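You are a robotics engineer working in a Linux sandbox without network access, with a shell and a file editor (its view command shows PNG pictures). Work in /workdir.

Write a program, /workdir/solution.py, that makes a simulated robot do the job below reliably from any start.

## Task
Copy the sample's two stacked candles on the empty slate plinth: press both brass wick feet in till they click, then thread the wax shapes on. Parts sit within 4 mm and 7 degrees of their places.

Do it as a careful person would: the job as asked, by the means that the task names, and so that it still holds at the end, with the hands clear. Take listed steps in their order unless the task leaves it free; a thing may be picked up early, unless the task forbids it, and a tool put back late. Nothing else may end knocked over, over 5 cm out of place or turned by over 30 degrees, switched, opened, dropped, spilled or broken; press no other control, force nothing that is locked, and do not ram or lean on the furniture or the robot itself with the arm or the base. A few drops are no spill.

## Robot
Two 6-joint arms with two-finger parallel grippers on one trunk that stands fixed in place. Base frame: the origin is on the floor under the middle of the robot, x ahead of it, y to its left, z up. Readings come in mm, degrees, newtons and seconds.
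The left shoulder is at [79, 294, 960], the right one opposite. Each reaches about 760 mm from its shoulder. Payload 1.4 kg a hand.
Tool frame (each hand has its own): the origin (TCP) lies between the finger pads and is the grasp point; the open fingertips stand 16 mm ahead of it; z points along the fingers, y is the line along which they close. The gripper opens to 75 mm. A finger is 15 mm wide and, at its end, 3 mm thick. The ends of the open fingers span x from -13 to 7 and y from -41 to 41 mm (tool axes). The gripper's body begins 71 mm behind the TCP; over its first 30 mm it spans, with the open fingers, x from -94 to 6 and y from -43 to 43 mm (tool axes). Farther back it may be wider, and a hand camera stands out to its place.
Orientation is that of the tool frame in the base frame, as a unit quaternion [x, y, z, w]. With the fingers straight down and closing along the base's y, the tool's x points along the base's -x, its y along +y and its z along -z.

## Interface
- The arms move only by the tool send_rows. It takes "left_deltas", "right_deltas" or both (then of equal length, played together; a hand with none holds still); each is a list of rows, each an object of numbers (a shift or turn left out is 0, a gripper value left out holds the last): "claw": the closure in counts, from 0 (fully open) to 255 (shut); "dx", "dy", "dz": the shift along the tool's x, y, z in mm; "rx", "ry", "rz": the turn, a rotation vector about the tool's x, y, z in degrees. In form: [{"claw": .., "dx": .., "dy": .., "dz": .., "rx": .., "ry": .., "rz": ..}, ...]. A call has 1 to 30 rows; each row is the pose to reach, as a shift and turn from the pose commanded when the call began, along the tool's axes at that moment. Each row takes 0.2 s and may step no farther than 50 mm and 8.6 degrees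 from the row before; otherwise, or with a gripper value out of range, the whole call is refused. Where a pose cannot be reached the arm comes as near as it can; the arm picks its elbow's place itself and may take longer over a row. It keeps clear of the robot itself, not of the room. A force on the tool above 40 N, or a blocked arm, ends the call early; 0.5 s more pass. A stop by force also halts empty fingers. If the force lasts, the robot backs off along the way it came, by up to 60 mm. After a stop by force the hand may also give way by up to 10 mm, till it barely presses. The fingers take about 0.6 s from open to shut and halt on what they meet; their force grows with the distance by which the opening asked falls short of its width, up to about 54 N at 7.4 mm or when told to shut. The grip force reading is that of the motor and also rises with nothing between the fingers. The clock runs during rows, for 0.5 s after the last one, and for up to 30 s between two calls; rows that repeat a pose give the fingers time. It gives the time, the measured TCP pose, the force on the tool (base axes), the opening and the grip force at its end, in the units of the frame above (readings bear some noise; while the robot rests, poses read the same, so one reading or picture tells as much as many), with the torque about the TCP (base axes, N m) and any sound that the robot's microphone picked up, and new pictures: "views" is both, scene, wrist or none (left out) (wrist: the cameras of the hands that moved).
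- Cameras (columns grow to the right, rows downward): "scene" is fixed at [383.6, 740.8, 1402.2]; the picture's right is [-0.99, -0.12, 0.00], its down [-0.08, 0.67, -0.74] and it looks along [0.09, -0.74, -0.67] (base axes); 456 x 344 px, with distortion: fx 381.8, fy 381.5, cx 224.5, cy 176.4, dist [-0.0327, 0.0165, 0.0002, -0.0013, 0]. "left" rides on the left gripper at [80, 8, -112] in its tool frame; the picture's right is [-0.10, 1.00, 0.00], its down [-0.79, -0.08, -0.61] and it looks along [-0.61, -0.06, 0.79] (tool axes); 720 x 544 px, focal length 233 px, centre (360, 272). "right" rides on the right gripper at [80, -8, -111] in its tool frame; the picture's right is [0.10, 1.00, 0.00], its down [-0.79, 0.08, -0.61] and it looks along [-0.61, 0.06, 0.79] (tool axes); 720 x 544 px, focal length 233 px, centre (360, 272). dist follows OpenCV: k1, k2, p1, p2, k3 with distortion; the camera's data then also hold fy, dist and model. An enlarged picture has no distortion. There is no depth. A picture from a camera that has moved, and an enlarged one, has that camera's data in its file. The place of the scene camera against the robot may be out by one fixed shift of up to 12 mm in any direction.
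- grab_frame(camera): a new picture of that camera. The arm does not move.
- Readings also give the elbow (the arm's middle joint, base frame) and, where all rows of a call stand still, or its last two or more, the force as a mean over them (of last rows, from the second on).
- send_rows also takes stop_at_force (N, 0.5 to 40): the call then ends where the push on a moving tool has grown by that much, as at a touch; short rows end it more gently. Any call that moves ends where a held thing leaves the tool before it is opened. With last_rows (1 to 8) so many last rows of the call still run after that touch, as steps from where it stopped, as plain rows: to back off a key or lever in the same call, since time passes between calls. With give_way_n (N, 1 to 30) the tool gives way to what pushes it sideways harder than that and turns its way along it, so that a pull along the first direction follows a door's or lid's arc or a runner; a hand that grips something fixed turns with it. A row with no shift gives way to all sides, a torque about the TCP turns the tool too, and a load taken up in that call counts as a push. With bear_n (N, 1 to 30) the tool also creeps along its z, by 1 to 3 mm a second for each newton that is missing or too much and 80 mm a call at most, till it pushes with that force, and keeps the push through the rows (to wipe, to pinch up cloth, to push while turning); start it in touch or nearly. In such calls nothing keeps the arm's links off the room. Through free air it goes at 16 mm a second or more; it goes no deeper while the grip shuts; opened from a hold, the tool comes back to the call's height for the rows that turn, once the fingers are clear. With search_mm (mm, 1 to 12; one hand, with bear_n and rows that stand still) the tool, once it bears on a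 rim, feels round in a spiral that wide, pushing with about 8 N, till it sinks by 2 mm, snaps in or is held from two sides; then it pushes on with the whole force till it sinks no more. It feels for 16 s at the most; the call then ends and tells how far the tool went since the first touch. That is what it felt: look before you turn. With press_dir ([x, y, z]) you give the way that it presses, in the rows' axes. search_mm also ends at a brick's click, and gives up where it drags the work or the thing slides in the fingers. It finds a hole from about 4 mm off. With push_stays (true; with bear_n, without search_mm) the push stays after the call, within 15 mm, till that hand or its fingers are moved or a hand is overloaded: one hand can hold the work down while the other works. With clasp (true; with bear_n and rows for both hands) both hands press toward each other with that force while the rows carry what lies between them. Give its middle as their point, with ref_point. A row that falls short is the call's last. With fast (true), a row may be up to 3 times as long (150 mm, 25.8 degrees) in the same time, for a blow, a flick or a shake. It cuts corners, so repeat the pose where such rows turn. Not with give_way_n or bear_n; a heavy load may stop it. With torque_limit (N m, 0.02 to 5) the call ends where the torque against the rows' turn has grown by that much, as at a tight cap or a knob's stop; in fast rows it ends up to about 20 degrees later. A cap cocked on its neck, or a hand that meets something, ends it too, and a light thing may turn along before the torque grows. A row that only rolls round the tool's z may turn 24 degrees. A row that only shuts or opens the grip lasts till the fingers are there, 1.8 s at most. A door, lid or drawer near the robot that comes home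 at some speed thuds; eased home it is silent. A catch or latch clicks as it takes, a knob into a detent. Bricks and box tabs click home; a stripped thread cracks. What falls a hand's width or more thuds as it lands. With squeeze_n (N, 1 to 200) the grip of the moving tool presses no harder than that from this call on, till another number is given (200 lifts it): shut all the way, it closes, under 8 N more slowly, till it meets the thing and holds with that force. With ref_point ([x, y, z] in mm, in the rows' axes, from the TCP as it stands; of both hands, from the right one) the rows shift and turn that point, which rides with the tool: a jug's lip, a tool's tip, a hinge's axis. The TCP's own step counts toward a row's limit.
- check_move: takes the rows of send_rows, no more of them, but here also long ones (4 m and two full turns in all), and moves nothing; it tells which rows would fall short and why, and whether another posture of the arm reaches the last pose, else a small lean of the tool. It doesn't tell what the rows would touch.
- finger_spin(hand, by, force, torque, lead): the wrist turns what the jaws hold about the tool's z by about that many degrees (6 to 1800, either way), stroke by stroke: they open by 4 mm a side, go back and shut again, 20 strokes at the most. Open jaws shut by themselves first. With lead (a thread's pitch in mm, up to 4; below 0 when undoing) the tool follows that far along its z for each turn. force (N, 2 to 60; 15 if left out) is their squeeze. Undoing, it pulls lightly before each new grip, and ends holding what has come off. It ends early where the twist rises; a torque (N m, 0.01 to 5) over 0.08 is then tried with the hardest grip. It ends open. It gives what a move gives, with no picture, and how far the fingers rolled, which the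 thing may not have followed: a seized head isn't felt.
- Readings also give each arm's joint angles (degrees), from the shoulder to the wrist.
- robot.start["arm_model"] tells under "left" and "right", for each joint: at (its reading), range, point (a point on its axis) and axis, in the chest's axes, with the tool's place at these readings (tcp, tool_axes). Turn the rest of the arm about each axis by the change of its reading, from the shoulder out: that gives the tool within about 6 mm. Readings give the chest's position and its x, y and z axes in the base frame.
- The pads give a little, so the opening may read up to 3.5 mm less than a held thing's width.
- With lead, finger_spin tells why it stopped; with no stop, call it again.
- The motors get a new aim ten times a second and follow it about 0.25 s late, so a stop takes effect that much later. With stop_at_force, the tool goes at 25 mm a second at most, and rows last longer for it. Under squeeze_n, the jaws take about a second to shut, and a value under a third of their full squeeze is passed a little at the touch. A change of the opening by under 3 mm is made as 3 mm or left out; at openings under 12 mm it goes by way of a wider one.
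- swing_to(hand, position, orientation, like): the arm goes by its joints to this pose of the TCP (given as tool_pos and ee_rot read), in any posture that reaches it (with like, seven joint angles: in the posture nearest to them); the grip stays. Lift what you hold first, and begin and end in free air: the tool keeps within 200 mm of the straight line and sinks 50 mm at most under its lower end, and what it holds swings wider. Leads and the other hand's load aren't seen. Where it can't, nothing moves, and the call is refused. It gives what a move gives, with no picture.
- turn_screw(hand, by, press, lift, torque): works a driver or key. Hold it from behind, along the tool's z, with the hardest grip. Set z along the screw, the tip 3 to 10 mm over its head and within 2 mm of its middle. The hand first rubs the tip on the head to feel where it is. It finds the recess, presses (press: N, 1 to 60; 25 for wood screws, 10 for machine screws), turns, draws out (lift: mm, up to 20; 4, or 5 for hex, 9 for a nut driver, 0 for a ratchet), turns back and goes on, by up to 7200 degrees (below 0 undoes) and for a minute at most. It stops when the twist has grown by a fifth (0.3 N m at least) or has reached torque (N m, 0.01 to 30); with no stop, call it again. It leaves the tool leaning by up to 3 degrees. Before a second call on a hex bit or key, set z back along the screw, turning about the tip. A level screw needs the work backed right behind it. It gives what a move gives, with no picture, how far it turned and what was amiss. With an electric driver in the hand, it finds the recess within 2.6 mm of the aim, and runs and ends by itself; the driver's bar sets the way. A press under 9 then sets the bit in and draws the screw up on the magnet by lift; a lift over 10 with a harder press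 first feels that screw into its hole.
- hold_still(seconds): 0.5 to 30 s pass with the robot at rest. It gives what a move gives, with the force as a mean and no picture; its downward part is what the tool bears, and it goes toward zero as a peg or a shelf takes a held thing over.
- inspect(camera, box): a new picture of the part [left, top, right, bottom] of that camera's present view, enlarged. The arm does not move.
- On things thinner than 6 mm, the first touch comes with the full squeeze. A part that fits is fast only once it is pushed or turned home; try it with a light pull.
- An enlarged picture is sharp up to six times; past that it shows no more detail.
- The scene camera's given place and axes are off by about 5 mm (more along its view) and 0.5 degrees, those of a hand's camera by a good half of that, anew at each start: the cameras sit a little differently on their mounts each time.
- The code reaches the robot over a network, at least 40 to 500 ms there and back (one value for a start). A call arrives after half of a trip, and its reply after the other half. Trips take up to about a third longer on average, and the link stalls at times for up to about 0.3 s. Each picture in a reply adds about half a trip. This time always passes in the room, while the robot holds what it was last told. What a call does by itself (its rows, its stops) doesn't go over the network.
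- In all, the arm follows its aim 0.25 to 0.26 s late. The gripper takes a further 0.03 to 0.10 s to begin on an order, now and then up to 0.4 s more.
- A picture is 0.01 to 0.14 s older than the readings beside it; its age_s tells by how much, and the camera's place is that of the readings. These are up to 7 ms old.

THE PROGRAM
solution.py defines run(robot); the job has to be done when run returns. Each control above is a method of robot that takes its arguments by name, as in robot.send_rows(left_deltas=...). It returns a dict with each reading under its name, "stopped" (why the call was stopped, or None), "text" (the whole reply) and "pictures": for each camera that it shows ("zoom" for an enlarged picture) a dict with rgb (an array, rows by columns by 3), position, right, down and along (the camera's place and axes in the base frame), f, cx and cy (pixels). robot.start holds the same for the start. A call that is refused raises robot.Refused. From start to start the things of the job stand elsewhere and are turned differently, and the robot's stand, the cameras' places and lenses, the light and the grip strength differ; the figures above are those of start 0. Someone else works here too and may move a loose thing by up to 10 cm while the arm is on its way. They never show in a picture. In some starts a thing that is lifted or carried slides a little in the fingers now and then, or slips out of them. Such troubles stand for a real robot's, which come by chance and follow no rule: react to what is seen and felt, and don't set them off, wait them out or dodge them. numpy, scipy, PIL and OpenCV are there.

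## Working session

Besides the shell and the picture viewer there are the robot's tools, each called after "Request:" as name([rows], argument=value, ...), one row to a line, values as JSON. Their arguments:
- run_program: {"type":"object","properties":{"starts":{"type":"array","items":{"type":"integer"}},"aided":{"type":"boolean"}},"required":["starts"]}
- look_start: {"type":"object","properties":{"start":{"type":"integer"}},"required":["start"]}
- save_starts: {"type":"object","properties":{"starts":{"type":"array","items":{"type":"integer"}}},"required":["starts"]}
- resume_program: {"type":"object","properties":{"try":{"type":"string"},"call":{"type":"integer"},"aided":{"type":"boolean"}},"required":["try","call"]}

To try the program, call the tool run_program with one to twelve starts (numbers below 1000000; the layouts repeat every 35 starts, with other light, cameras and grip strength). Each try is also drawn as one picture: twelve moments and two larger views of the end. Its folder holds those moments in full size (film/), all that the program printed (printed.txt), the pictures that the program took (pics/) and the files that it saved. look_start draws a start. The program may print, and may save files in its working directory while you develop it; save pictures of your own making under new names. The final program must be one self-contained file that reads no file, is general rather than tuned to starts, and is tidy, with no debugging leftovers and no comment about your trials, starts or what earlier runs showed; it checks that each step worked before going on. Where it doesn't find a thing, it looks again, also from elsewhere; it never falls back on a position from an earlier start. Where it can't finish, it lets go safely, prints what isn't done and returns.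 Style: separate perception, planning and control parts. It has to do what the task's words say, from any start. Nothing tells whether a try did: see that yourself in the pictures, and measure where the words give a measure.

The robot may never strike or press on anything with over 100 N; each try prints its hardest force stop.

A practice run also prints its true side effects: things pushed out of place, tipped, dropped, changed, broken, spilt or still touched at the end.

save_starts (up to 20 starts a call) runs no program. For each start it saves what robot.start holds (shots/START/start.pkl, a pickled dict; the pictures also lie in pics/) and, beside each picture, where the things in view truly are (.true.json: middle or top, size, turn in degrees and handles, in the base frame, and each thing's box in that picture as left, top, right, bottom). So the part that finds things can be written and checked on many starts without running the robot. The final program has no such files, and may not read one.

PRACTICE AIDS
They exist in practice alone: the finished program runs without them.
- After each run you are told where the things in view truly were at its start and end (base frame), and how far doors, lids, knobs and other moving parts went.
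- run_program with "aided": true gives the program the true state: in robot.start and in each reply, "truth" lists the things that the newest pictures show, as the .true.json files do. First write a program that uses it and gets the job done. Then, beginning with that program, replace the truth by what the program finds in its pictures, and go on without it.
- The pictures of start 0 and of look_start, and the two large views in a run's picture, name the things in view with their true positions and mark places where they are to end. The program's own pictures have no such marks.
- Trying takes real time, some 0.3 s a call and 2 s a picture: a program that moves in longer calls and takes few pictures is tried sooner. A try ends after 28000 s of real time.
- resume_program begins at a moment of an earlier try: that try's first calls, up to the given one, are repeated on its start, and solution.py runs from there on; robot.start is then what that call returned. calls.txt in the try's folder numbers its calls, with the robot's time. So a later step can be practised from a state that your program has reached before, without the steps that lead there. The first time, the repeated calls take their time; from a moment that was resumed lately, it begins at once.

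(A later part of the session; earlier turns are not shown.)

```bash
cd /workdir && cat src/a_head.py src/b_robot.py src/c_vision.py
```

```text
"""Copy the sample's two stacked candles onto the empty slate plinth.

The hand cameras find the parts by colour and outline. One Kalman filter keeps the
map of the table together with the errors of both arms, so that poses can be
planned and reached as they truly are. Lengths are in mm, angles in degrees.

Sections: geometry, the robot, the parts, perception, planning, control, the job.
"""

import math
from contextlib import suppress
from dataclasses import dataclass, replace
from functools import cache, cached_property
from itertools import islice, product
from operator import itemgetter

import cv2
import numpy as np
from scipy.linalg import solve_triangular
from scipy.ndimage import gaussian_filter1d, maximum_filter1d
from scipy.spatial.transform import Rotation


class Setback(Exception):
    """A step did not work, but may be tried again."""


class Blocked(Setback):
    """The hand, or what it holds, has met something."""


class Unfinished(Exception):
    """The job cannot be finished."""


# ======================================================================================
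# Geometry: poses are 4 x 4 matrices
# ======================================================================================

X, Y, Z = 0, 1, 2
UP = np.array([0.0, 0.0, 1.0])


def shift(x=0.0, y=0.0, z=0.0):
    pose = np.eye(4)
    pose[:3, 3] = x, y, z
    return pose


def turn(axis, angle):
    cos, sin = math.cos(math.radians(angle)), math.sin(math.radians(angle))
    i, j = (axis + 1) % 3, (axis + 2) % 3
    pose = np.eye(4)
    pose[i, i], pose[i, j], pose[j, i], pose[j, j] = cos, -sin, sin, cos
    return pose


def invert(pose):
    inverse = np.eye(4)
    inverse[:3, :3] = pose[:3, :3].T
    inverse[:3, 3] = -pose[:3, 3] @ pose[:3, :3]
    return inverse


def apply(pose, points):
    return np.asarray(points) @ pose[:3, :3].T + pose[:3, 3]


def nudged(pose, step):
    """The pose shifted by step[:3] and turned about its origin by step[3:]."""
    moved = shift(*(pose[:3, 3] + step[:3]))
    moved[:3, :3] = cv2.Rodrigues(np.radians(step[3:]))[0] @ pose[:3, :3]
    return moved


def step_between(start, goal):
    """The step that nudges start onto goal."""
    rotation = Rotation.from_matrix(goal[:3, :3] @ start[:3, :3].T)
    return np.r_[goal[:3, 3] - start[:3, 3], rotation.as_rotvec(degrees=True)]


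def norm(vectors):
    return np.linalg.norm(vectors, axis=-1)


def unit(vectors):
    return vectors / np.maximum(norm(vectors), 1e-9)[..., None]


def lean_of(pose):
    """The angle between the pose's z axis and the vertical."""
    return math.degrees(math.acos(np.clip(pose[Z, Z], -1, 1)))


def lattice(*axes):
    return np.array(list(product(*axes)), float)


# ======================================================================================
# The robot
# ======================================================================================

SIDES = {"left": 1, "right": -1}
SHOULDER = {side: shift(60, 300 * sign, 960) for side, sign in SIDES.items()}
SHOULDER_OFFSET, UPPER_ARM, FOREARM, WRIST_LINK = 20.0, 264.0, 252.25, 74.0
FOREARM_BEND = 13.76
WRIST_TO_TCP = shift(44.0, 0.0, 166.3)
JOINT_AXES = (Z, Y, Y, Y, X, Z)
JOINT_RANGE = np.array([[-140, 140], [-25, 116], [28, 155], [-86, 86], [-86, 86], [-116, 116]])
LINK_WEIGHTS = np.array([0.0, 11.8, 9.3, 3.9, 0.0, 7.8])  # N, lumped at each link's end
HAND_CENTRE = np.array([-44.0, 0.0, -100.0])
JOINT_GIVE = np.degrees(1 / np.array([80, 80, 80, 10, 10, 10]))  # per N m
FULL_OPENING = 75.0
GRIP_POINT = np.array([0.0, 0.0, 6.0])  # where a held part's axis crosses the pads
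FINGERTIP_CORNERS = lattice((-6, 6), (0,), (14,))
PALM, PALM_EDGE = -64.0, 6.0  # the gripper's body lies behind this z and this x
SHELF = lattice((-100, 160), (-450, 450), (810, 865))  # the robot's own, under its shoulders

# Straight edges of a fingertip in tool axes, y counted from its pad.
FINGERTIP_EDGES = np.array([
    [(6.0, 3.1, 12.2), (6.3, 7.2, -13.0)],
    [(6.0, -0.1, 13.2), (6.0, 3.1, 13.2)],
    [(6.0, -0.1, 13.2), (-5.7, -0.1, 13.2)],
    [(-5.7, -0.1, 13.2), (-26.8, 0.3, -10.8)],
])


def joint_frames(joints):
    """The frames of the six joints and of the TCP, seen from the shoulder."""
    links = (
        np.eye(4),
        shift(x=SHOULDER_OFFSET),
        shift(z=UPPER_ARM) @ turn(Y, -FOREARM_BEND),
        shift(z=FOREARM) @ turn(Y, FOREARM_BEND),
        shift(z=WRIST_LINK),
        np.eye(4),
    )
    frames = [np.eye(4)]
    for link, axis, angle in zip(links, JOINT_AXES, joints):
        frames.append(frames[-1] @ link @ turn(axis, angle))
    return np.array(frames[1:] + [frames[-1] @ WRIST_TO_TCP])


def joints_for(pose):
    """Elbow-up joint angles for a TCP pose seen from the shoulder.

    Beyond the arm's reach the elbow comes out straight, at the end of its range.
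    """
    x, y, z = pose[:3, 3] - pose[:3, :3] @ WRIST_TO_TCP[:3, 3]
    heading = math.atan2(y, x)
    hand = turn(Z, -math.degrees(heading)) @ pose
    pitch = math.atan2(hand[X, Z], hand[Z, Z]) % math.tau
    out = math.hypot(x, y) - SHOULDER_OFFSET - WRIST_LINK * math.sin(pitch)
    up = z - WRIST_LINK * math.cos(pitch)
    cosine = (out**2 + up**2 - UPPER_ARM**2 - FOREARM**2) / (2 * UPPER_ARM * FOREARM)
    bend = math.acos(max(-1.0, min(1.0, cosine)))
    shoulder = math.atan2(out, up) - math.atan2(
        FOREARM * math.sin(bend), UPPER_ARM + FOREARM * math.cos(bend))
    elbow = bend + math.radians(FOREARM_BEND)
    yaw = -math.asin(max(-1.0, min(1.0, hand[Y, Z])))
    roll = math.atan2(hand[Y, X], hand[Y, Y])
    return np.degrees([heading, shoulder, elbow, pitch - shoulder - elbow, yaw, roll])


def joint_axes(frames):
    return frames[np.arange(6), :3, JOINT_AXES]


def gravity_torques(joints):
    """What the arm's own weight puts on each joint, in N m."""
    frames = joint_frames(joints)
    ends = np.vstack([frames[1:6, :3, 3], apply(frames[6], HAND_CENTRE)])
    levers = np.array([LINK_WEIGHTS[i:] @ (ends[i:] - frames[i, :3, 3]) for i in range(6)])
    return (np.cross(levers, -UP) * joint_axes(frames)).sum(axis=1) / 1000


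def joint_torques(joints, force):
    """What each joint exerts for a force at the TCP, in N m."""
    frames = joint_frames(joints)
    return np.cross(joint_axes(frames), frames[6, :3, 3] - frames[:6, :3, 3]) @ force / 1000


def hand_pose(position, heading, lean):
    """A TCP pose with level jaws, the fingers leaning from straight down towards heading."""
    return shift(*position) @ turn(Z, heading) @ turn(Y, 180 - lean)


# ======================================================================================
# The parts
# ======================================================================================

TABLE = 740.0
PLINTH_SIZE = np.array([200.0, 96.0, 20.0])
SOCKETS = (-52.0, 52.0)  # along the plinth, whose name plate faces its -y
SOCKET_FLOOR = 15.0
WICK_HEIGHT = 142.0


@dataclass(frozen=True)
class Shape:
    """A convex solid of revolution standing on its origin."""

    name: str
    profile: tuple  # (radius, height) from the bottom up

    @cached_property
    def cloud(self):
        angles = np.linspace(0, math.tau, 64, endpoint=False)
        return np.array([(r * math.cos(a), r * math.sin(a), z)
                         for r, z in self.profile for a in angles])

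    @property
    def radius(self):
        return max(r for r, _ in self.profile)

    @property
    def height(self):
        return self.profile[-1][1]


DISC = Shape("disc", ((25.5, 0), (27, 1.5), (27, 14.5), (25.5, 16)))
ROSETTE = Shape("rosette", ((21.9, 0), (23.4, 1.5), (23.4, 16.5), (21.9, 18)))
SAUCER = Shape("saucer", ((13, 0), (25, 7), (25, 15), (13, 22)))
BALL = Shape("ball", ((11.75, 0), (16.25, 4.6), (18.5, 10.5), (19, 15),
                      (18.5, 19.5), (16.25, 25.4), (11.75, 30)))
CONE = Shape("cone", ((16, 0), (17, 1), (17, 10), (6.5, 26)))
FOOT = Shape("wick foot", ((21, 0), (22, 1), (22, 13), (21, 14)))
FOOT_TOP = FOOT.cloud[FOOT.cloud[:, Z] > 10]
PLINTH_CLOUD = np.vstack([lattice((-1, 1), (-1, 1), (-1, 1)) * (PLINTH_SIZE / 2 - bevel)
                          for bevel in 0.5 * (1 - np.eye(3))]) + UP * PLINTH_SIZE / 2

WAX_SHAPES = (
    ("red", DISC), ("yellow", DISC), ("teal", DISC),
    ("cream", ROSETTE), ("pink", ROSETTE), ("purple", ROSETTE),
    ("green", SAUCER), ("cream", SAUCER),
    ("orange", BALL), ("red", BALL), ("blue", CONE),
)

# Hue, saturation and value ranges in a picture balanced so that the table top is WOOD.
WOOD = np.array([0.75, 0.62, 0.45], np.float32)
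COLOURS = {
    "red": ((-10, 13), (0.47, 1), (0.2, 2)),
    "pink": ((-25, 8), (0.18, 0.43), (0.4, 2)),
    "orange": ((15, 28), (0.54, 1), (0.3, 2)),
    "yellow": ((36, 56), (0.54, 1), (0.35, 2)),
    "brass": ((30, 56), (0.52, 1), (0.2, 2)),
    "green": ((80, 140), (0.2, 1), (0.15, 2)),
    "teal": ((150, 195), (0.26, 1), (0.15, 2)),
    "blue": ((205, 235), (0.26, 1), (0.2, 2)),
    "purple": ((260, 312), (0.23, 1), (0.18, 2)),
    "cream": ((28, 65), (0.08, 0.28), (0.62, 2)),
    "pale": ((24, 70), (0.04, 0.36), (0.33, 2)),
    "slate": ((0, 360), (0, 0.18), (0.08, 0.55)),
    "wood": ((26, 39), (0.22, 0.51), (0.35, 1.2)),
}
IN_ANY_LIGHT = {"cream": "pale"}


@dataclass(eq=False)
class Thing:
    """A part or a plinth, and what is known of where it is."""

    name: str
    colour: str
    shape: Shape = None  # a plinth has none
    pose: np.ndarray = None  # None until it is found
    state: str = "missing"  # or "standing" (on the table), "fallen", "held", "mounted"
    seat: np.ndarray = None  # where on the plinth it belongs

    @property
    def cloud(self):
        return self.shape.cloud if self.shape else PLINTH_CLOUD

    @property
    def height(self):
        return WICK_HEIGHT if self.shape is FOOT else self.cloud[:, Z].max()

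    @property
    def middle(self):
        return apply(self.pose, self.cloud.mean(axis=0))

    @property
    def position(self):
        return footing(self.cloud, self.pose)


def footing(cloud, pose):
    """The point under a cloud's middle that is level with its lowest point."""
    points = apply(pose, cloud)
    return np.r_[points[:, :2].mean(axis=0), points[:, Z].min()]


def resting(part, tilt):
    """The pose of a part that is tilted towards x and rests over the origin."""
    return shift(*-footing(part.cloud, turn(Y, tilt))) @ turn(Y, tilt)


# ======================================================================================
# Perception: measuring in one picture
# ======================================================================================


def wood_colour(rgb):
    """The table top's colour in a picture, or None if too little of it shows."""
    pixels = rgb[::4, ::4].astype(np.float32)
    hue, saturation, value = cv2.split(cv2.cvtColor(pixels / 255, cv2.COLOR_RGB2HSV))
    wood = (hue > 18) & (hue < 55) & (saturation > 0.2) & (saturation < 0.6) & (value > 0.3)
    return np.median(pixels[wood], axis=0) if wood.mean() > 0.15 else None


class View:
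    """A colour-balanced picture with its lens and its camera's pose."""

    def __init__(self, picture, wood, pose):
        self.image = picture["rgb"].astype(np.float32) * (WOOD / wood)
        self.focal = picture["f"]
        self.centre = np.array([picture["cx"], picture["cy"]]) - 0.5
        self.pose = pose
        self.hand = self.blank()  # the pixels that the camera's own hand covers

    @property
    def eye(self):
        return self.pose[:3, 3]

    @cached_property
    def hsv(self):
        return cv2.cvtColor(cv2.GaussianBlur(self.image, (0, 0), 0.9), cv2.COLOR_RGB2HSV)

    def blank(self):
        return np.zeros(self.image.shape[:2], np.uint8)

    def depth(self, points):
        return (points - self.eye) @ self.pose[:3, Z]

    def scale(self, point):
        """Pixels per mm at a point."""
        return self.focal / max(self.depth(point), 20.0)

    def overlooks(self, points, slant):
        """Which points are near, or at most slant times as far off as they lie below."""
        farthest = np.maximum(slant * (self.eye[Z] - points[..., Z]), 220)
        return (self.depth(points) > 30) & (norm(points - self.eye) < farthest)

    def project(self, points):
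        local = (points - self.eye) @ self.pose[:3, :3]
        return local[..., :2] / np.maximum(local[..., 2:], 1.0) * self.focal + self.centre

    def on_level(self, pixel, height):
        """Where the ray through a pixel comes down to a height, or None."""
        ray = self.pose[:3, :3] @ np.r_[(pixel - self.centre) / self.focal, 1]
        return self.eye + ray * (height - self.eye[Z]) / ray[Z] if ray[Z] < -0.1 else None

    def slopes(self, points, normals):
        """Pixels that points move along their normals, per mm that they move in space."""
        local = (points - self.eye) @ self.pose[:3, :3]
        depth = np.maximum(local[:, 2:], 1.0)
        inward = (normals * local[:, :2]).sum(axis=1, keepdims=True) / depth
        return np.hstack([normals, -inward]) * self.focal / depth @ self.pose[:3, :3].T

    def sample(self, pixels, layer=None, method=cv2.INTER_LINEAR):
        layer = self.image if layer is None else layer
        grid = np.clip(pixels, -9, 9999).astype(np.float32).reshape(len(pixels), -1, 2)
        values = cv2.remap(layer, grid, None, method, borderMode=cv2.BORDER_REPLICATE)
        return values.reshape(pixels.shape[:-1] + layer.shape[2:])

    def shows(self, pixels, covered=None):
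        """Which pixels lie in the picture and are not covered."""
        covered = self.hand if covered is None else covered
        inside = ((pixels > 3) & (pixels < np.array(covered.shape[::-1]) - 4)).all(axis=-1)
        return inside & (self.sample(pixels, covered, cv2.INTER_NEAREST) == 0)

    def coloured(self, colour, pixels=None):
        """Which of the pixels, or of the whole picture, have a named colour."""
        hsv = self.hsv if pixels is None else self.sample(pixels, self.hsv, cv2.INTER_NEAREST)
        (first, last), (dull, vivid), (dark, light) = COLOURS[colour]
        hue, saturation, value = np.moveaxis(hsv, -1, 0)
        return (((hue - first) % 360 <= last - first) & (saturation >= dull)
                & (saturation <= vivid) & (value >= dark) & (value <= light))

    def paint(self, mask, points, margin=2):
        """Add the silhouette of a convex cloud to a mask."""
        if self.depth(points).max() > 10:
            pixels = np.clip(self.project(points), -20000, 20000)
            hull = cv2.convexHull(np.round(pixels).astype(np.int32))
            cv2.fillConvexPoly(mask, hull, 1)
            if margin:
                cv2.polylines(mask, [hull], True, 1, 2 * margin)
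        return mask


@dataclass
class Fit:
    """An outline fitted to a picture."""

    pose: np.ndarray
    points: np.ndarray  # on the outline, in the thing's own frame
    pixels: np.ndarray  # the edges found for them
    normals: np.ndarray
    seen: float  # the share of the outline that is in view
    support: float  # the share of that which lies on an edge
    scatter: float  # how far the edges lie from the outline, in pixels


def silhouette(cloud, count):
    """The outline of a convex cloud, as a function of the view and the cloud's pose."""

    def outline(view, pose):
        pixels = view.project(apply(pose, cloud))
        first = cv2.convexHull(pixels.astype(np.float32), returnPoints=False)[:, 0]
        second = np.roll(first, -1)
        rays = unit(apply(pose, cloud[first]) - view.eye)
        ends = np.r_[0, np.cumsum(norm(np.roll(rays, -1, axis=0) - rays))]
        along = np.interp((np.arange(count) + 0.5) / count * ends[-1], ends, range(len(ends)))
        first, second = first[along.astype(int)], second[along.astype(int)]
        points = cloud[first] + (cloud[second] - cloud[first]) * (along % 1)[:, None]
        return points, unit(pixels[second] - pixels[first])[:, ::-1] * (1, -1)

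    return outline


def wireframe(edges, count):
    """The outline made of given straight edges, with count points on each."""
    shares = ((np.arange(count) + 0.5) / count)[:, None, None]
    points = (edges[:, 0] * (1 - shares) + edges[:, 1] * shares).reshape(-1, 3)
    ahead = points + 0.1 * np.tile(unit(edges[:, 1] - edges[:, 0]), (count, 1))

    def outline(view, pose):
        along = view.project(apply(pose, ahead)) - view.project(apply(pose, points))
        return points, unit(along)[:, ::-1] * (1, -1)

    return outline


def edge_profiles(view, pixels, normals, reach, colour):
    """Offsets along the normals, the contrast at each, and its merit as a colour's border."""
    offsets = np.arange(-math.ceil(reach) - 4, math.ceil(reach) + 4.1, 0.5)
    grid = pixels[:, None] + normals[:, None] * offsets[:, None]
    across = (normals[:, ::-1] * (1, -1))[:, None]
    values = np.mean([view.sample(grid + k * across) for k in (-1.2, 0, 1.2)], axis=0)
    change = 2 * gaussian_filter1d(values, 1.5, axis=1, order=1)
    grey = change.mean(axis=2, keepdims=True)
    contrast = np.hypot(grey[..., 0], 1.5 * norm(change - grey))
    merit = contrast**2 / (contrast**2 + 0.02**2)
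    if colour:
        inside = view.coloured(colour, grid).astype(float)
        merit *= 0.6 + 0.2 * np.roll(inside, 5, axis=1) - 0.4 * np.roll(inside, -5, axis=1)
    return offsets, contrast, merit


def nearest_edges(profiles, expected, reach):
    """For each profile, the offset of the best edge near the expected one, if there is any."""
    offsets, contrast, merit = profiles
    before, middle, after = contrast[:, :-2], contrast[:, 1:-1], contrast[:, 2:]
    distance = (offsets[1:-1] - np.reshape(expected, (-1, 1))) / reach
    peaks = (middle >= before) & (middle > after) & (middle > 0.01) & (abs(distance) < 1.3)
    score = peaks * merit[:, 1:-1] * np.exp(-distance**2)
    best = np.arange(len(score)), score.argmax(axis=1)
    curve = np.minimum(before[best] - 2 * middle[best] + after[best], -1e-9)
    return offsets[best[1] + 1] + 0.25 * (before[best] - after[best]) / curve, score[best] > 0


def best_slide(profiles, normals, visible, reach, swell):
    """The offsets by which an outline, slid and swollen as a whole, meets most edges."""
    offsets, _, merit = profiles
    steps = np.linspace(-reach, reach, 15)
    slides = lattice(steps, steps, np.linspace(-swell, swell, 5))
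    moves = slides[:, :2] @ normals.T + slides[:, 2:]
    columns = np.clip(np.round(2 * (moves - offsets[0])).astype(int), 0, len(offsets) - 1)
    merit = maximum_filter1d(merit, 1 + 2 * round(reach / 7), axis=1) * visible[:, None]
    totals = merit[np.arange(len(normals)), columns].sum(axis=1)
    return moves[np.argmax(totals * (1 - 0.05 * (norm(slides) / reach)**2))]


def fit_outline(view, outline, guess, spread, colour=None, covered=None, search=4.0):
    """Fit a pose, which may differ from guess by about spread, to the picture's edges.

    Edges are sought up to search mm from the guess. Gives None if too little shows.
    """
    if view.depth(guess[:3, 3]) < 30:
        return None
    scale = view.scale(guess[:3, 3])
    reach, tolerance = max(search * scale, 2.5), max(0.35 * scale, 0.7)
    step, pose = np.zeros(6), guess
    for width in (reach, reach / 3, 0, 0):
        points, normals = outline(view, pose)
        placed = apply(pose, points)
        pixels = view.project(placed)
        visible = view.shows(pixels, covered) & (view.depth(placed) > 20)
        if visible.sum() < 12:
            return None
        profiles = edge_profiles(view, pixels, normals, 1.3 * width + 2 * tolerance, colour)
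        expected = best_slide(profiles, normals, visible, width, width / 4) if width else 0.0
        offsets, found = nearest_edges(profiles, expected, 2 * tolerance + width / 7)
        found &= visible
        offsets = np.where(found, offsets, 0.0)
        slopes = view.slopes(placed, normals)
        jacobian = np.hstack([slopes, np.radians(np.cross(placed - pose[:3, 3], slopes))])
        stiffness, errors = 1 / np.maximum(spread, 1e-3)**2, offsets - expected
        for _ in range(4):
            weights = found * 4 / (tolerance**2 + 2 * errors**2)
            change = np.linalg.solve(jacobian.T * weights @ jacobian + np.diag(stiffness),
                                     jacobian.T * weights @ offsets - stiffness * step)
            errors = offsets - jacobian @ change
        step = step + change
        pose = nudged(guess, step)
    good = found & (abs(errors) < 1.3 * tolerance)
    scatter = np.minimum(np.where(found, abs(errors), np.inf), 2 * tolerance)[visible].mean()
    return Fit(pose, points[good], (pixels + normals * offsets[:, None])[good], normals[good],
               visible.mean(), good.sum() / visible.sum(), scatter)


def best_fit(fits):
    return min(filter(None, fits), key=lambda fit: fit.scatter, default=None)


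def both_fingers(points, opening):
    """Points of one finger, y counted from its pad, put on each of the two fingers."""
    points = points + (0, opening / 2, 0)
    return points, points * (1, -1, 1)


def paint_hand(view, tool, opening):
    """Mark the pixels that the camera's own gripper covers."""
    tip = np.vstack([lattice((7, -7), (-0.5, 4), (14,)), lattice((7, -30), (-0.5, 8), (-12,))])
    root = np.vstack([tip[4:], lattice((7, -90), (-0.5,), (-68,)), [(7, 34, -56), (7, 34, -70)]])
    body = lattice((7, -60), (-55, 55), (-61, -130))
    for cloud in (*both_fingers(tip, opening), *both_fingers(root, opening), body):
        view.paint(view.hand, apply(tool, cloud))


def fit_fingertips(view, tool, opening):
    """Fit the tool's position to the fingertips in its own camera's picture."""
    outline = wireframe(np.vstack(both_fingers(FINGERTIP_EDGES, opening)), 8)
    return best_fit(fit_outline(view, outline, shift(*(view.pose[:3, Z] * depth)) @ tool,
                                np.array([6, 6, 6, 0, 0, 0]), search=8) for depth in (-6, 0, 6))


def colour_share(view, cloud, colour, covered):
    """The share of a cloud's uncovered silhouette that has a colour."""
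    points = cloud[::max(len(cloud) // 50, 1) | 1]
    middle = cloud.mean(axis=0)
    pixels = view.project(np.vstack([middle + k * (points - middle) for k in (0.4, 0.6, 0.8)]))
    visible = view.shows(pixels, covered)
    matching = view.coloured(IN_ANY_LIGHT.get(colour, colour), pixels)
    return (matching & visible).sum() / max(visible.sum(), 1)


def axis_evidence(view, part, pose):
    """How plainly, from 0 to 1, a part's hole or wick shows where a pose puts it."""
    sight = unit(pose[:3, 3] - view.eye)
    aside = unit(np.cross(pose[:3, Z], sight))
    if part.shape is FOOT:
        lengths = np.arange(8, 50, 3)[:, None]
        lines = [apply(pose, UP * (FOOT.height + lengths)) + aside * (offset + slant * lengths)
                 for offset, slant in product((-1, 0, 1), np.linspace(-0.12, 0.12, 9))]
        left, middle, right = (view.sample(view.project(np.array(lines) + aside * step))
                               for step in (-3, 0, 3))
        ridge = np.sqrt(np.maximum(((middle - left) * (middle - right)).sum(axis=2), 0))
        return min(np.median(ridge, axis=1).max() / 0.08, 1)
    face = apply(pose, UP * part.shape.height * (pose[:3, Z] @ sight < 0))
    angles = np.linspace(0, math.tau, 12, endpoint=False)[:, None]
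    ring = np.cos(angles) * aside + np.sin(angles) * np.cross(pose[:3, Z], aside)
    hole, rim = (view.sample(view.project(face + r * ring)).max(axis=1) for r in (1.5, 5.5))
    return np.clip(2.5 * (1 - hole.mean() / np.median(rim)), 0, 1)


def colour_spots(view, colour, covered):
    """Places on the table where the picture shows a part-sized patch of a colour."""
    mask = (view.coloured(colour) & (covered == 0)).astype(np.uint8)
    mask = cv2.morphologyEx(mask, cv2.MORPH_OPEN, np.ones((3, 3)))
    mask = cv2.morphologyEx(mask, cv2.MORPH_CLOSE, np.ones((5, 5)))
    _, _, stats, centres = cv2.connectedComponentsWithStats(mask)
    for area, centre in zip(stats[1:, cv2.CC_STAT_AREA], centres[1:]):
        spot = view.on_level(centre, TABLE + 10)
        if (spot is not None and view.overlooks(spot, 2.2)
                and area > 50 and 250 < area / view.scale(spot)**2 < 6000):
            yield spot
```

```bash
cd /workdir && cat src/d_filter.py src/e_scene.py
```

```text
# ======================================================================================
# Perception: the arms' errors and the places of things, estimated together
# ======================================================================================

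# An arm's errors: joint zeros, joint sag per N m, its stand, its camera's mount, and a
# slack that changes from pose to pose. Each row gives the usual values, then their spread.
ZEROS, SAG, STAND, MOUNT, SLACK = (slice(i, i + 6) for i in range(0, 30, 6))
USUAL_ERRORS, ERROR_SPREAD = np.hstack([
    [(0, 0, 0, 0, 0, 0), (1, 1, 1, 2.5, 2.5, 3)],
    [(0, 0.04, 0.08, 0.2, 0.45, 0), (0.001, 0.04, 0.08, 0.15, 0.2, 0.001)],
    [(0, 0, 0, 0, 0, 0), (7, 7, 10, 0.5, 1, 0.001)],
    [(0, 0, 0, 0, 0, 0), (3, 3, 3, 0.3, 0.3, 0.3)],
    [(0, 0, 0, 0, 0, 0), (0.7, 0.7, 0.5, 0.08, 0.08, 0.08)],
])
SLACK_TRAVEL = 100.0  # the hand's travel over which its slack is forgotten
UNKNOWN_PLACE = (40, 40, 20)


@dataclass
class Shot:
    """A hand camera's picture with the readings that go with it."""

    side: str
    joints: np.ndarray
    opening: float
    picture: dict


class Estimate:
    """A Kalman filter over each arm's errors and each thing's x, y and heading."""

    def __init__(self, mounts):
        self.mounts = mounts
        self.slots, self.mean, self.covariance = {}, np.zeros(0), np.zeros((0, 0))
        self.last_eye = {side: np.zeros(3) for side in mounts}
        for side in mounts:
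            self.reset(side, USUAL_ERRORS, ERROR_SPREAD)

    def __getitem__(self, key):
        return self.mean[self.slots[key]]

    def reset(self, key, values, spread, part=slice(None)):
        """Replace all that is known of some values."""
        if key not in self.slots:
            self.slots[key] = len(self.mean) + np.arange(len(values))
            self.mean = np.pad(self.mean, (0, len(values)))
            self.covariance = np.pad(self.covariance, (0, len(values)))
        slots = self.slots[key][part]
        self.mean[slots] = values
        self.covariance[slots, :] = self.covariance[:, slots] = 0
        self.covariance[slots, slots] = np.square(spread)

    def loosen(self, key, spread):
        """Allow for a change of some values."""
        self.covariance[self.slots[key], self.slots[key]] += np.square(spread)

    def place(self, thing, pose, spread=UNKNOWN_PLACE):
        heading = math.degrees(math.atan2(pose[Y, X], pose[X, X]))
        self.reset(thing, (*pose[:2, 3], heading), spread)
        thing.pose, thing.state = self.pose_of(thing), "standing"

    def reverse(self, thing):
        self.mean[self.slots[thing][2]] += 180
        thing.pose = self.pose_of(thing)

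    def pose_of(self, thing):
        x, y, heading = self[thing]
        return shift(x, y, TABLE) @ turn(Z, heading)

    def tool_pose(self, side, joints, errors=None):
        """Where the TCP truly is when the joints read so."""
        errors = self[side] if errors is None else errors
        true_joints = joints + errors[ZEROS] + errors[SAG] * gravity_torques(joints)
        stand = nudged(SHOULDER[side], errors[STAND])
        return nudged(stand @ joint_frames(true_joints)[-1], errors[SLACK])

    def rough_joints_at(self, side, pose):
        stand = nudged(SHOULDER[side], self[side][STAND])
        return joints_for(invert(stand) @ pose) - self[side][ZEROS]

    def joints_at(self, side, pose):
        """What the joints read when the TCP truly is at a pose."""
        joints = self.rough_joints_at(side, nudged(pose, -self[side][SLACK]))
        return joints - self[side][SAG] * gravity_torques(joints)

    def camera_pose(self, side, tool, errors=None):
        errors = self[side] if errors is None else errors
        return tool @ nudged(np.eye(4), errors[MOUNT]) @ self.mounts[side]

    def shot_pose(self, shot, errors=None):
        return self.camera_pose(shot.side, self.tool_pose(shot.side, shot.joints, errors), errors)

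    def begin(self, shot):
        """Forget as much of the arm's slack as its travel since the last shot calls for."""
        eye = self.shot_pose(shot)[:3, 3]
        travel = norm(eye - self.last_eye[shot.side])
        self.last_eye[shot.side] = eye
        kept = math.exp(-math.sqrt((travel + 0.02) / SLACK_TRAVEL))
        slots = self.slots[shot.side][SLACK]
        self.mean[slots] *= kept
        self.covariance[slots, :] *= kept
        self.covariance[:, slots] *= kept
        self.covariance[slots, slots] += (1 - kept**2) * ERROR_SPREAD[SLACK]**2

    def update(self, shot, view, fits):
        """Take in the fitted outlines of one shot. A thing that does not agree has moved."""
        prior, suspects = self.mean, set(fits)
        while fits:
            information = np.linalg.inv(self.covariance)
            self.mean = prior
            for _ in range(3):
                rows = self._linearise(shot, view, fits)
                jacobian, errors = (np.concatenate(part) for part in zip(*rows.values()))
                total = information + jacobian.T @ jacobian
                change = np.linalg.solve(
                    total, jacobian.T @ errors + information @ (prior - self.mean))
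                self.mean = self.mean + change
            strain = {thing: self._strain(*rows[thing], change, information, prior, thing)
                      for thing in suspects}
            worst = max(strain, key=strain.get, default=None)
            if worst is None or strain[worst] < 40:
                self.covariance = np.linalg.inv(total)
                break
            suspects.remove(worst)
            self.loosen(worst, (5, 5, 3))
        view.pose = self.shot_pose(shot)

    def _strain(self, jacobian, errors, change, information, prior, thing):
        """How hard a thing's outline pulls against the rest, as a chi square."""
        slots = self.slots[thing]
        own = jacobian[:, slots]
        pull = own.T @ (errors - jacobian @ change)
        give = np.linalg.inv(own.T @ own + 0.01 * np.eye(3))
        return pull @ (give + np.linalg.inv(information[np.ix_(slots, slots)])) @ pull

    def _linearise(self, shot, view, fits):
        """For each thing, the whitened Jacobian and errors of its edge points."""
        view.pose, arm_errors = self.shot_pose(shot), self[shot.side]
        camera_steps = np.array([step_between(view.pose, self.shot_pose(shot, arm_errors + e))
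                                 for e in 0.01 * np.eye(len(arm_errors))]).T / 0.01
        rows = {}
        for thing, fit in fits.items():
            pose = self.pose_of(thing)
            points = apply(pose, fit.points)
            slopes, scale = view.slopes(points, fit.normals), view.scale(pose[:3, 3])
            jacobian = np.zeros((len(points), len(self.mean)))
            by_camera = -np.hstack([slopes, np.radians(np.cross(points - view.eye, slopes))])
            jacobian[:, self.slots[shot.side]] = by_camera @ camera_steps
            jacobian[:, self.slots[thing][:2]] = slopes[:, :2]
            if thing.shape is None:
                spin = np.radians(np.cross(points - pose[:3, 3], slopes)[:, Z])
                jacobian[:, self.slots[thing][2]] = spin
            errors = ((fit.pixels - view.project(points)) * fit.normals).sum(axis=1)
            # Light and blur bias a whole outline alike: by a shift, a swell and a stretch.
            u, v = fit.normals.T
            bias = np.c_[u, v, 1.5 * np.ones_like(u), u * u - v * v, 2 * u * v]
            bias *= 0.15 + 0.1 * scale
            root = np.linalg.cholesky(0.4**2 * np.eye(len(points)) + bias @ bias.T)
            rows[thing] = [solve_triangular(root, part, lower=True) for part in (jacobian, errors)]
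        return rows


# ======================================================================================
# Perception: the scene
# ======================================================================================

CELL = 5.0
GRID = np.stack(np.meshgrid(np.arange(170, 1000, CELL), np.arange(-750, 750, CELL), [TABLE],
                            indexing="ij"), axis=-1)[:, :, 0]
ON_TABLE = np.array([8, 8, 1.0, 0.3, 0.3, 0])  # how a standing part may differ from a guess
PLINTH_ON_TABLE = np.array([8, 8, 1.5, 0.4, 0.4, 4])
SEATED = np.array([2, 2, 1.5, 1.5, 1.5, 0])
ANY_WAY_UP = np.array([15, 15, 15, 6, 6, 6])
IN_HAND = np.array([3, 0.7, 3, 2, 8, 2])
CERTAIN = 1.5  # votes for the side that a name plate is on
FARTHEST_MOVE = 110.0  # of a thing that someone else shifts
UNCALIBRATED = np.array([30, 30, 30, 4, 4, 0])
PLAIN_COLOURS = ("teal", "green", "pink", "purple", "blue", "orange")


def outline_of(thing):
    return silhouette(thing.cloud, 56 if thing.shape else 140)


def look_alikes(colour):
    """The shapes that come in a colour, or in one that is hard to tell from it."""
    if colour in ("yellow", "brass"):
        return [DISC, FOOT]
    return [shape for other, shape in WAX_SHAPES if other == colour]


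def recognise(view, colour, spot, covered, spread):
    """The shape that stands at a patch of colour and its fit, or None twice."""
    fits = [(fit_outline(view, silhouette(shape.cloud, 56), shift(*spot[:2], TABLE), spread,
                         colour, covered, search=8), shape) for shape in look_alikes(colour)]
    if not all(fit for fit, _ in fits):
        return None, None
    (best, shape), *rivals = sorted(fits, key=lambda pair: pair[0].scatter)
    sure = (best.seen > 0.7 and best.support > 0.72
            and all(best.scatter < 0.75 * rival.scatter for rival, _ in rivals)
            and colour_share(view, apply(best.pose, shape.cloud), colour, covered) > 0.4)
    return (shape, best) if sure else (None, None)


def fit_any_way_up(view, part, spot):
    """The best fit of a part that may have fallen over, with its middle in line with a spot."""
    outline, pixel = outline_of(part), view.project(spot)

    def ranked(guesses, search):
        fits = (fit_outline(view, outline, guess, ANY_WAY_UP, part.colour, search=search)
                for guess in guesses)
        return sorted(filter(None, fits), key=lambda fit: (
            fit.scatter / view.scale(spot) - 0.1 * axis_evidence(view, part, fit.pose)))

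    guesses = []
    for tilt in range(0, 181 if part.shape in (CONE, FOOT) else 91, 15):
        count = max(round(24 * math.sin(math.radians(tilt))), 1)
        height = apply(resting(part, tilt), part.cloud)[:, Z].mean()
        place = view.on_level(pixel, TABLE + 5 + height)
        if place is not None:
            guesses += [shift(*place - UP * height) @ turn(Z, 360 * i / count) @ resting(part, tilt)
                        for i in range(count)]
    return next(iter(ranked([fit.pose for fit in ranked(guesses, 10)[:12]], 4)), None)


def slid_grips(part, grip):
    """The grips that may come of a grip as the part slides down through the fingers."""
    farthest = max(part.height + 12 - grip[Z, 3], 1)
    return [shift(z=slide) @ grip for slide in np.arange(0, farthest, 9)]


def stands_free(view, shape, pose):
    """Whether bare wood shows nearly all round a part."""
    middle = shape.cloud.mean(axis=0)
    halo, _ = silhouette(middle + 1.45 * (shape.cloud - middle), 40)(view, pose)
    return view.coloured("wood", view.project(apply(pose, halo))).mean() > 0.85


def find_plinths(view, covered):
    """Fits of the plinths that show outside the covered pixels."""
    foot, top = (view.project(GRID + UP * height) for height in (2, PLINTH_SIZE[Z]))
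    known = view.shows(foot, covered) & view.shows(top, covered) & (view.depth(GRID) > 30)
    slate = view.coloured("slate", foot) & view.coloured("slate", top)
    wood = view.coloured("wood", foot) | view.coloured("wood", top)
    evidence = (slate.astype(np.float32) - wood) * known
    cells = lattice(range(-26, 27), range(-26, 27), (0,)).reshape(53, 53, 3) * CELL
    headings, scores = range(0, 180, 4), []
    for heading in headings:
        beyond = (abs(apply(turn(Z, -heading), cells)) - PLINTH_SIZE / 2)[..., :2].max(axis=2)
        inner, rim = beyond < 0, (beyond > 2) & (beyond < 16)
        scores.append(cv2.filter2D(evidence, -1, inner / inner.sum() - rim / rim.sum()))
    scores = np.array(scores)
    while scores.max() > 0.9:
        index, *cell = np.unravel_index(scores.argmax(), scores.shape)
        guess = shift(*GRID[tuple(cell)]) @ turn(Z, headings[index])
        scores[:, norm(GRID - guess[:3, 3]) < 100] = 0
        fit = fit_outline(view, silhouette(PLINTH_CLOUD, 140), guess, PLINTH_ON_TABLE,
                          "slate", covered, search=8)
        if fit and fit.seen > 0.55 and fit.support > 0.6:
            yield fit


def bears_candles(view, pose):
    """Whether wax shows over a plinth's sockets; None if they are out of sight."""
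    pixels = view.project(apply(pose, lattice(SOCKETS, (-12, 0, 12), (22, 26, 30))))
    if not view.shows(pixels).all():
        return None
    bare = view.coloured("slate", pixels).mean()
    return None if 0.2 < bare < 0.7 else bare <= 0.2


def plate_evidence(view, pose, covered):
    """Above zero if a plinth's name plate is on its -y side, below if on the other."""
    facing = np.sign(apply(invert(pose), view.eye)[Y])
    side, heights = (facing * PLINTH_SIZE[Y] / 2,), (7, 10, 13)
    middle = view.project(apply(pose, lattice(range(-30, 31, 5), side, heights)))
    ends = view.project(apply(pose, lattice((-70, -55, 55, 70), side, heights)))
    clear = view.shows(np.vstack([middle, ends]), covered).mean() > 0.9
    outside = abs(apply(invert(pose), view.eye)[Y]) - PLINTH_SIZE[Y] / 2
    width = 12 * view.scale(pose[:3, 3]) * outside / norm(view.eye - pose[:3, 3])
    if not clear or width < 3 or view.coloured("slate", ends).mean() < 0.7:
        return 0.0
    return facing * np.clip(4 * (view.coloured("slate", middle).mean() - 0.6), -1, 1)


def candle_scorer(view, foot):
    """A function that tells how many mm of a candle show the colours of a stack of parts."""
    toward = (view.eye - foot) * (1, 1, 0)
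    distance, eye_height = norm(toward), view.eye[Z] - foot[Z]
    heights = np.arange(-40, 180)
    strip = np.linspace(-6, 6, 5)[:, None] * np.cross(UP, unit(toward))
    pixels = view.project(foot + heights[:, None, None] * UP + strip)
    sums = {colour: np.cumsum(view.coloured(IN_ANY_LIGHT.get(colour, colour), pixels).mean(axis=1))
            for colour, _ in WAX_SHAPES}

    def on_axis(shape, base, side):
        """The heights on the candle's axis that line up with a profile's near or far side."""
        return [eye_height + (base + z - eye_height) * distance / (distance + side * radius)
                for radius, z in shape.profile]

    @cache
    def score(stack):
        bases = np.cumsum([0] + [part.shape.height for part in stack])
        borders = [min(on_axis(part.shape, base, -1)) for part, base in zip(stack, bases)]
        borders += [max(on_axis(part.shape, bases[-2], 1)) for part in stack[-1:]]
        return sum(np.ptp(np.interp(borders[i:i + 2], heights, sums[part.colour]))
                   for i, part in enumerate(stack))

    return score


def read_candles(view, pose, parts):
    """The stacks of parts that best explain the sample's colours, and the share they explain."""
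    scorers = [candle_scorer(view, apply(pose, (x, 0, SOCKET_FLOOR + FOOT.height)))
               for x in SOCKETS]

    def matched(stacks):
        return sum(score(stack) for score, stack in zip(scorers, stacks))

    def length(stack):
        return sum(part.shape.height for part in stack)

    beam = [((), ())]
    for _ in parts:
        grown = {stacks for first, second in beam for part in set(parts) - {*first, *second}
                 for stacks in ((first + (part,), second), (first, second + (part,)))
                 if max(map(length, stacks)) <= WICK_HEIGHT - FOOT.height}
        beam = sorted(grown, key=lambda stacks: length(sum(stacks, ())) - matched(stacks))[:300]
    return (beam[0], matched(beam[0]) / length(parts)) if beam else (None, 0.0)


class Scene:
    """What stands where, kept up to date from the hand cameras' shots."""

    def __init__(self, mounts):
        self.estimate = Estimate(mounts)
        self.wax = [Thing(f"{colour} {shape.name}", colour, shape) for colour, shape in WAX_SHAPES]
        self.wicks = [Thing("footed wick", "brass", FOOT) for _ in SOCKETS]
        self.plinth, self.sample = Thing("empty plinth", "slate"), Thing("sample", "slate")
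        self.things = [self.sample, self.plinth, *self.wax, *self.wicks]
        self.wood = {side: 230 * WOOD for side in mounts}
        self.plate_votes = {self.plinth: 0.0, self.sample: 0.0}
        self.seen = np.zeros(GRID.shape[:2], bool)
        self.explained = np.zeros(GRID.shape[:2], bool)  # as bare table or a known thing

    def known(self, *states):
        return [t for t in self.things if t.pose is not None and t.state in states]

    def seat_of(self, part):
        return apply(self.plinth.pose, part.seat)

    def below(self, part):
        """The parts that belong under a part."""
        return [other for other in self.wicks + self.wax if other.seat is not None
                and other.seat[X] == part.seat[X] and other.seat[Z] < part.seat[Z]]

    def clutter(self):
        """The cells of the table on which something unknown stands."""
        unknown = (self.seen & ~self.explained).astype(np.uint8)
        return cv2.morphologyEx(unknown, cv2.MORPH_OPEN, np.ones((5, 5)))

    def view(self, shot):
        """The shot as a view from where its camera is thought to be."""
        wood = wood_colour(shot.picture["rgb"]) if shot.picture["f"] < 400 else None
        if wood is not None:
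            self.wood[shot.side] = wood
        view = View(shot.picture, self.wood[shot.side], self.estimate.shot_pose(shot))
        paint_hand(view, self.estimate.tool_pose(shot.side, shot.joints), shot.opening)
        return view

    def cover(self, view, thing=None, plinths=True):
        """The pixels in which something may hide a thing, or that anything known fills."""
        clouds = [apply(other.pose, other.cloud) for other in self.things
                  if other.state != "missing" and other is not thing and (plinths or other.shape)]
        if self.sample.pose is not None:
            column = DISC.cloud[::4] * (1.03, 1.03, WICK_HEIGHT / DISC.height)
            clouds += [apply(self.sample.pose @ shift(x, 0, SOCKET_FLOOR), column) for x in SOCKETS]
        far = norm((apply(thing.pose, thing.cloud) - view.eye)[:, :2]).max() if thing else np.inf
        mask = view.hand.copy()
        if view.eye[X] < SHELF[:, X].max():
            for y in range(-450, 450, 100):
                view.paint(mask, np.clip(SHELF, (100, y, 0), (np.inf, y + 100, np.inf)))
        for cloud in clouds:
            if norm((cloud - view.eye)[:, :2]).min() < far:
                view.paint(mask, cloud)
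        return mask

    def calibrate_mount(self, shot):
        """Find where the camera sits on its hand from a shot of the fingertips."""
        tool = self.estimate.tool_pose(shot.side, shot.joints)
        view = self.view(shot)
        view.hand = view.blank()
        fit = fit_fingertips(view, tool, shot.opening)
        if not fit or fit.support < 0.85:
            return False
        offset = self.estimate[shot.side][MOUNT][:3] - (invert(tool) @ fit.pose)[:3, 3]
        self.estimate.reset(shot.side, offset, 0.05, slice(MOUNT.start, MOUNT.start + 3))
        return True

    def calibrate_arms(self, shots):
        """Get a first estimate of the arms' errors from parts that colour alone tells apart."""
        for shot in shots:
            self.estimate.begin(shot)
            view, fits = self.view(shot), {}
            for part in (part for part in self.wax if part.colour in PLAIN_COLOURS):
                for spot in colour_spots(view, part.colour, view.hand):
                    shape, fit = recognise(view, part.colour, spot, view.hand, UNCALIBRATED)
                    if shape and stands_free(view, shape, fit.pose):
                        fits[part] = fit
                        if part.pose is None or norm(spot - part.position) > 100:
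                            self.estimate.place(part, fit.pose)
            self._update(shot, view, fits)

    def observe(self, shot):
        """Bring the scene up to date with a shot. Gives the standing things seen in it."""
        self.estimate.begin(shot)
        view, fits = self.view(shot), {}
        for thing in self.known("standing"):
            self._track(view, thing, fits)
        self._find_plinths(view, fits)
        self._find_parts(view, fits)
        self._update(shot, view, fits)
        self._find_seated(view)
        self._find_plates(view, fits)
        self._map_table(view, fits)
        return set(fits)

    def leads(self, shot, part):
        """The likeliest places in a shot at which a missing part may lie."""
        view = self.view(shot)
        last = view.eye if part.pose is None else part.position
        spots = colour_spots(view, part.colour, self.cover(view, plinths=False))
        return sorted(spots, key=lambda spot: norm(spot - last))[:3]

    def examine(self, shot, part, spot):
        """Find out from a close shot whether a part lies at a spot, and which way up."""
        view = self.view(shot)
        fit = fit_any_way_up(view, part, spot)
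        if not fit or min(fit.seen, fit.support) < 0.75:
            return False
        rise = footing(part.cloud, fit.pose)[Z] - TABLE
        share = colour_share(view, apply(fit.pose, part.cloud), part.colour, view.hand)
        if rise < -7 or share < 0.3:
            return False
        part.pose, part.state = fit.pose, "fallen"
        if rise < 7 and lean_of(fit.pose) < (20 if part.shape is BALL else 8):
            self.estimate.place(part, shift(*part.position))
        return True

    def measure_grip(self, shot, part, grip):
        """The TCP's pose in the frame of the part that it holds, or None if that does not show."""
        view, outline = self.view(shot), silhouette(part.cloud, 90)
        view.pose, view.hand = self.estimate.camera_pose(shot.side, np.eye(4)), view.blank()
        for grips, tilts, search in (([grip], (0,), 2.5),
                                     (slid_grips(part, grip), (-24, -12, 0, 12, 24), 8)):
            guesses = [shift(*GRIP_POINT) @ turn(Y, tilt) @ shift(*-GRIP_POINT) @ invert(slid)
                       for slid, tilt in product(grips, tilts)]
            fit = best_fit(fit_outline(view, outline, guess, IN_HAND, part.colour, search=search)
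                           for guess in guesses)
            if fit and fit.support > 0.72:
                return invert(fit.pose)
        return None

    def sample_axes(self):
        """Points along the wicks of the sample."""
        return apply(self.sample.pose, lattice(SOCKETS, (0,), range(20, 150, 10)))

    def read_sample(self, shot):
        """Give each part its seat, if the shot shows the sample's candles side by side."""
        view = self.view(shot)
        along, across, up = abs(apply(invert(self.sample.pose), view.eye))
        if across < 0.8 * max(along, up) or not view.shows(view.project(self.sample_axes())).all():
            return False
        stacks, share = read_candles(view, self.sample.pose, self.wax)
        if share < 0.75:
            return False
        for x, stack in zip(SOCKETS, stacks):
            height = SOCKET_FLOOR + FOOT.height
            for part in stack:
                part.seat = np.array([x, 0, height])
                height += part.shape.height
        return True

    def _update(self, shot, view, fits):
        self.estimate.update(shot, view, fits)
        for thing in self.known("standing"):
            thing.pose = self.estimate.pose_of(thing)
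        for part in self.known("mounted"):
            part.pose = shift(*self.seat_of(part))

    def _track(self, view, thing, fits):
        """Look for a thing where it was; it is missing if that place shows well without it."""
        placed = apply(thing.pose, thing.cloud)
        if not view.shows(view.project(placed)).any() or not view.overlooks(thing.position, 3.5):
            return
        covered = self.cover(view, thing)
        spread = ON_TABLE if thing.shape else PLINTH_ON_TABLE
        fit = best_fit(fit_outline(view, outline_of(thing), thing.pose, spread, thing.colour,
                                   covered, search) for search in (1.5, 4))
        if not fit:
            return
        share = colour_share(view, apply(fit.pose, thing.cloud), thing.colour, covered)
        if fit.support > 0.68 and share > 0.15 and fit.seen > (0.5 if thing.shape else 0.25):
            fits[thing] = fit
        elif fit.seen > 0.6 and fit.support < (0.7 if share < 0.05 else 0.45):
            thing.state = "missing"

    def _find_plinths(self, view, fits):
        """Look for missing plinths; where they were tells them apart, or else what they bear."""
        wanted = {self.plinth, self.sample} - set(self.known("standing"))
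        for fit in find_plinths(view, self.cover(view)) if wanted else ():
            moves = {thing: norm((fit.pose - thing.pose)[:3, 3])
                     for thing in (self.plinth, self.sample) if thing.pose is not None}
            thing = min(moves, key=moves.get, default=None)
            if thing is None or moves[thing] > FARTHEST_MOVE:
                candles = bears_candles(view, fit.pose) if fit.seen > 0.75 else None
                thing = {True: self.sample, False: self.plinth}.get(candles)
            if thing in wanted:
                if thing.pose is not None and thing.pose[:3, X] @ fit.pose[:3, X] < 0:
                    fit.pose, fit.points = fit.pose @ turn(Z, 180), fit.points * (-1, -1, 1)
                self.estimate.place(thing, fit.pose)
                fits[thing] = fit

    def _find_parts(self, view, fits):
        """Look for parts not yet seen in the patches of colour that nothing known accounts for."""
        covered = self.cover(view)
        for part in (part for part in self.wax + self.wicks if part.pose is None):
            for spot in colour_spots(view, part.colour, covered):
                shape, fit = recognise(view, part.colour, spot, covered, ON_TABLE)
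                if shape is part.shape:
                    self.estimate.place(part, fit.pose)
                    view.paint(covered, apply(part.pose, part.cloud))
                    fits[part] = fit
                    break

    def _find_seated(self, view):
        """Look for missing parts on top of the candles."""
        for part in self.known("missing"):
            if part.seat is None or any(other.state != "mounted" for other in self.below(part)):
                continue
            pose = shift(*self.seat_of(part))
            cloud = FOOT_TOP if part.shape is FOOT else part.cloud
            fit = fit_outline(view, silhouette(cloud, 56), pose, SEATED, part.colour, search=2)
            if (fit and fit.seen > 0.5 and fit.support > 0.6
                    and norm((fit.pose - pose)[:3, 3]) < 4 and lean_of(fit.pose) < 7
                    and colour_share(view, apply(pose, cloud), part.colour, view.hand) > 0.3):
                part.pose, part.state = pose, "mounted"

    def _find_plates(self, view, fits):
        """Turn each plinth's frame so that its name plate faces -y, until that is certain."""
        for plinth in self.plate_votes.keys() & fits.keys():
            if self.plate_votes[plinth] < CERTAIN:
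                votes = self.plate_votes[plinth] + plate_evidence(
                    view, plinth.pose, self.cover(view, plinth))
                if votes < 0:
                    self.estimate.reverse(plinth)
                self.plate_votes[plinth] = abs(votes)

    def _map_table(self, view, fits):
        pixels = view.project(GRID)
        seen = view.overlooks(GRID, 2.5) & view.shows(pixels, self.cover(view))
        self.seen |= seen
        self.explained |= seen & view.coloured("wood", pixels)
        for thing in fits:
            local = abs(apply(invert(thing.pose), GRID))
            self.explained |= (local < thing.cloud.max(axis=0) + 12).all(axis=2)
```

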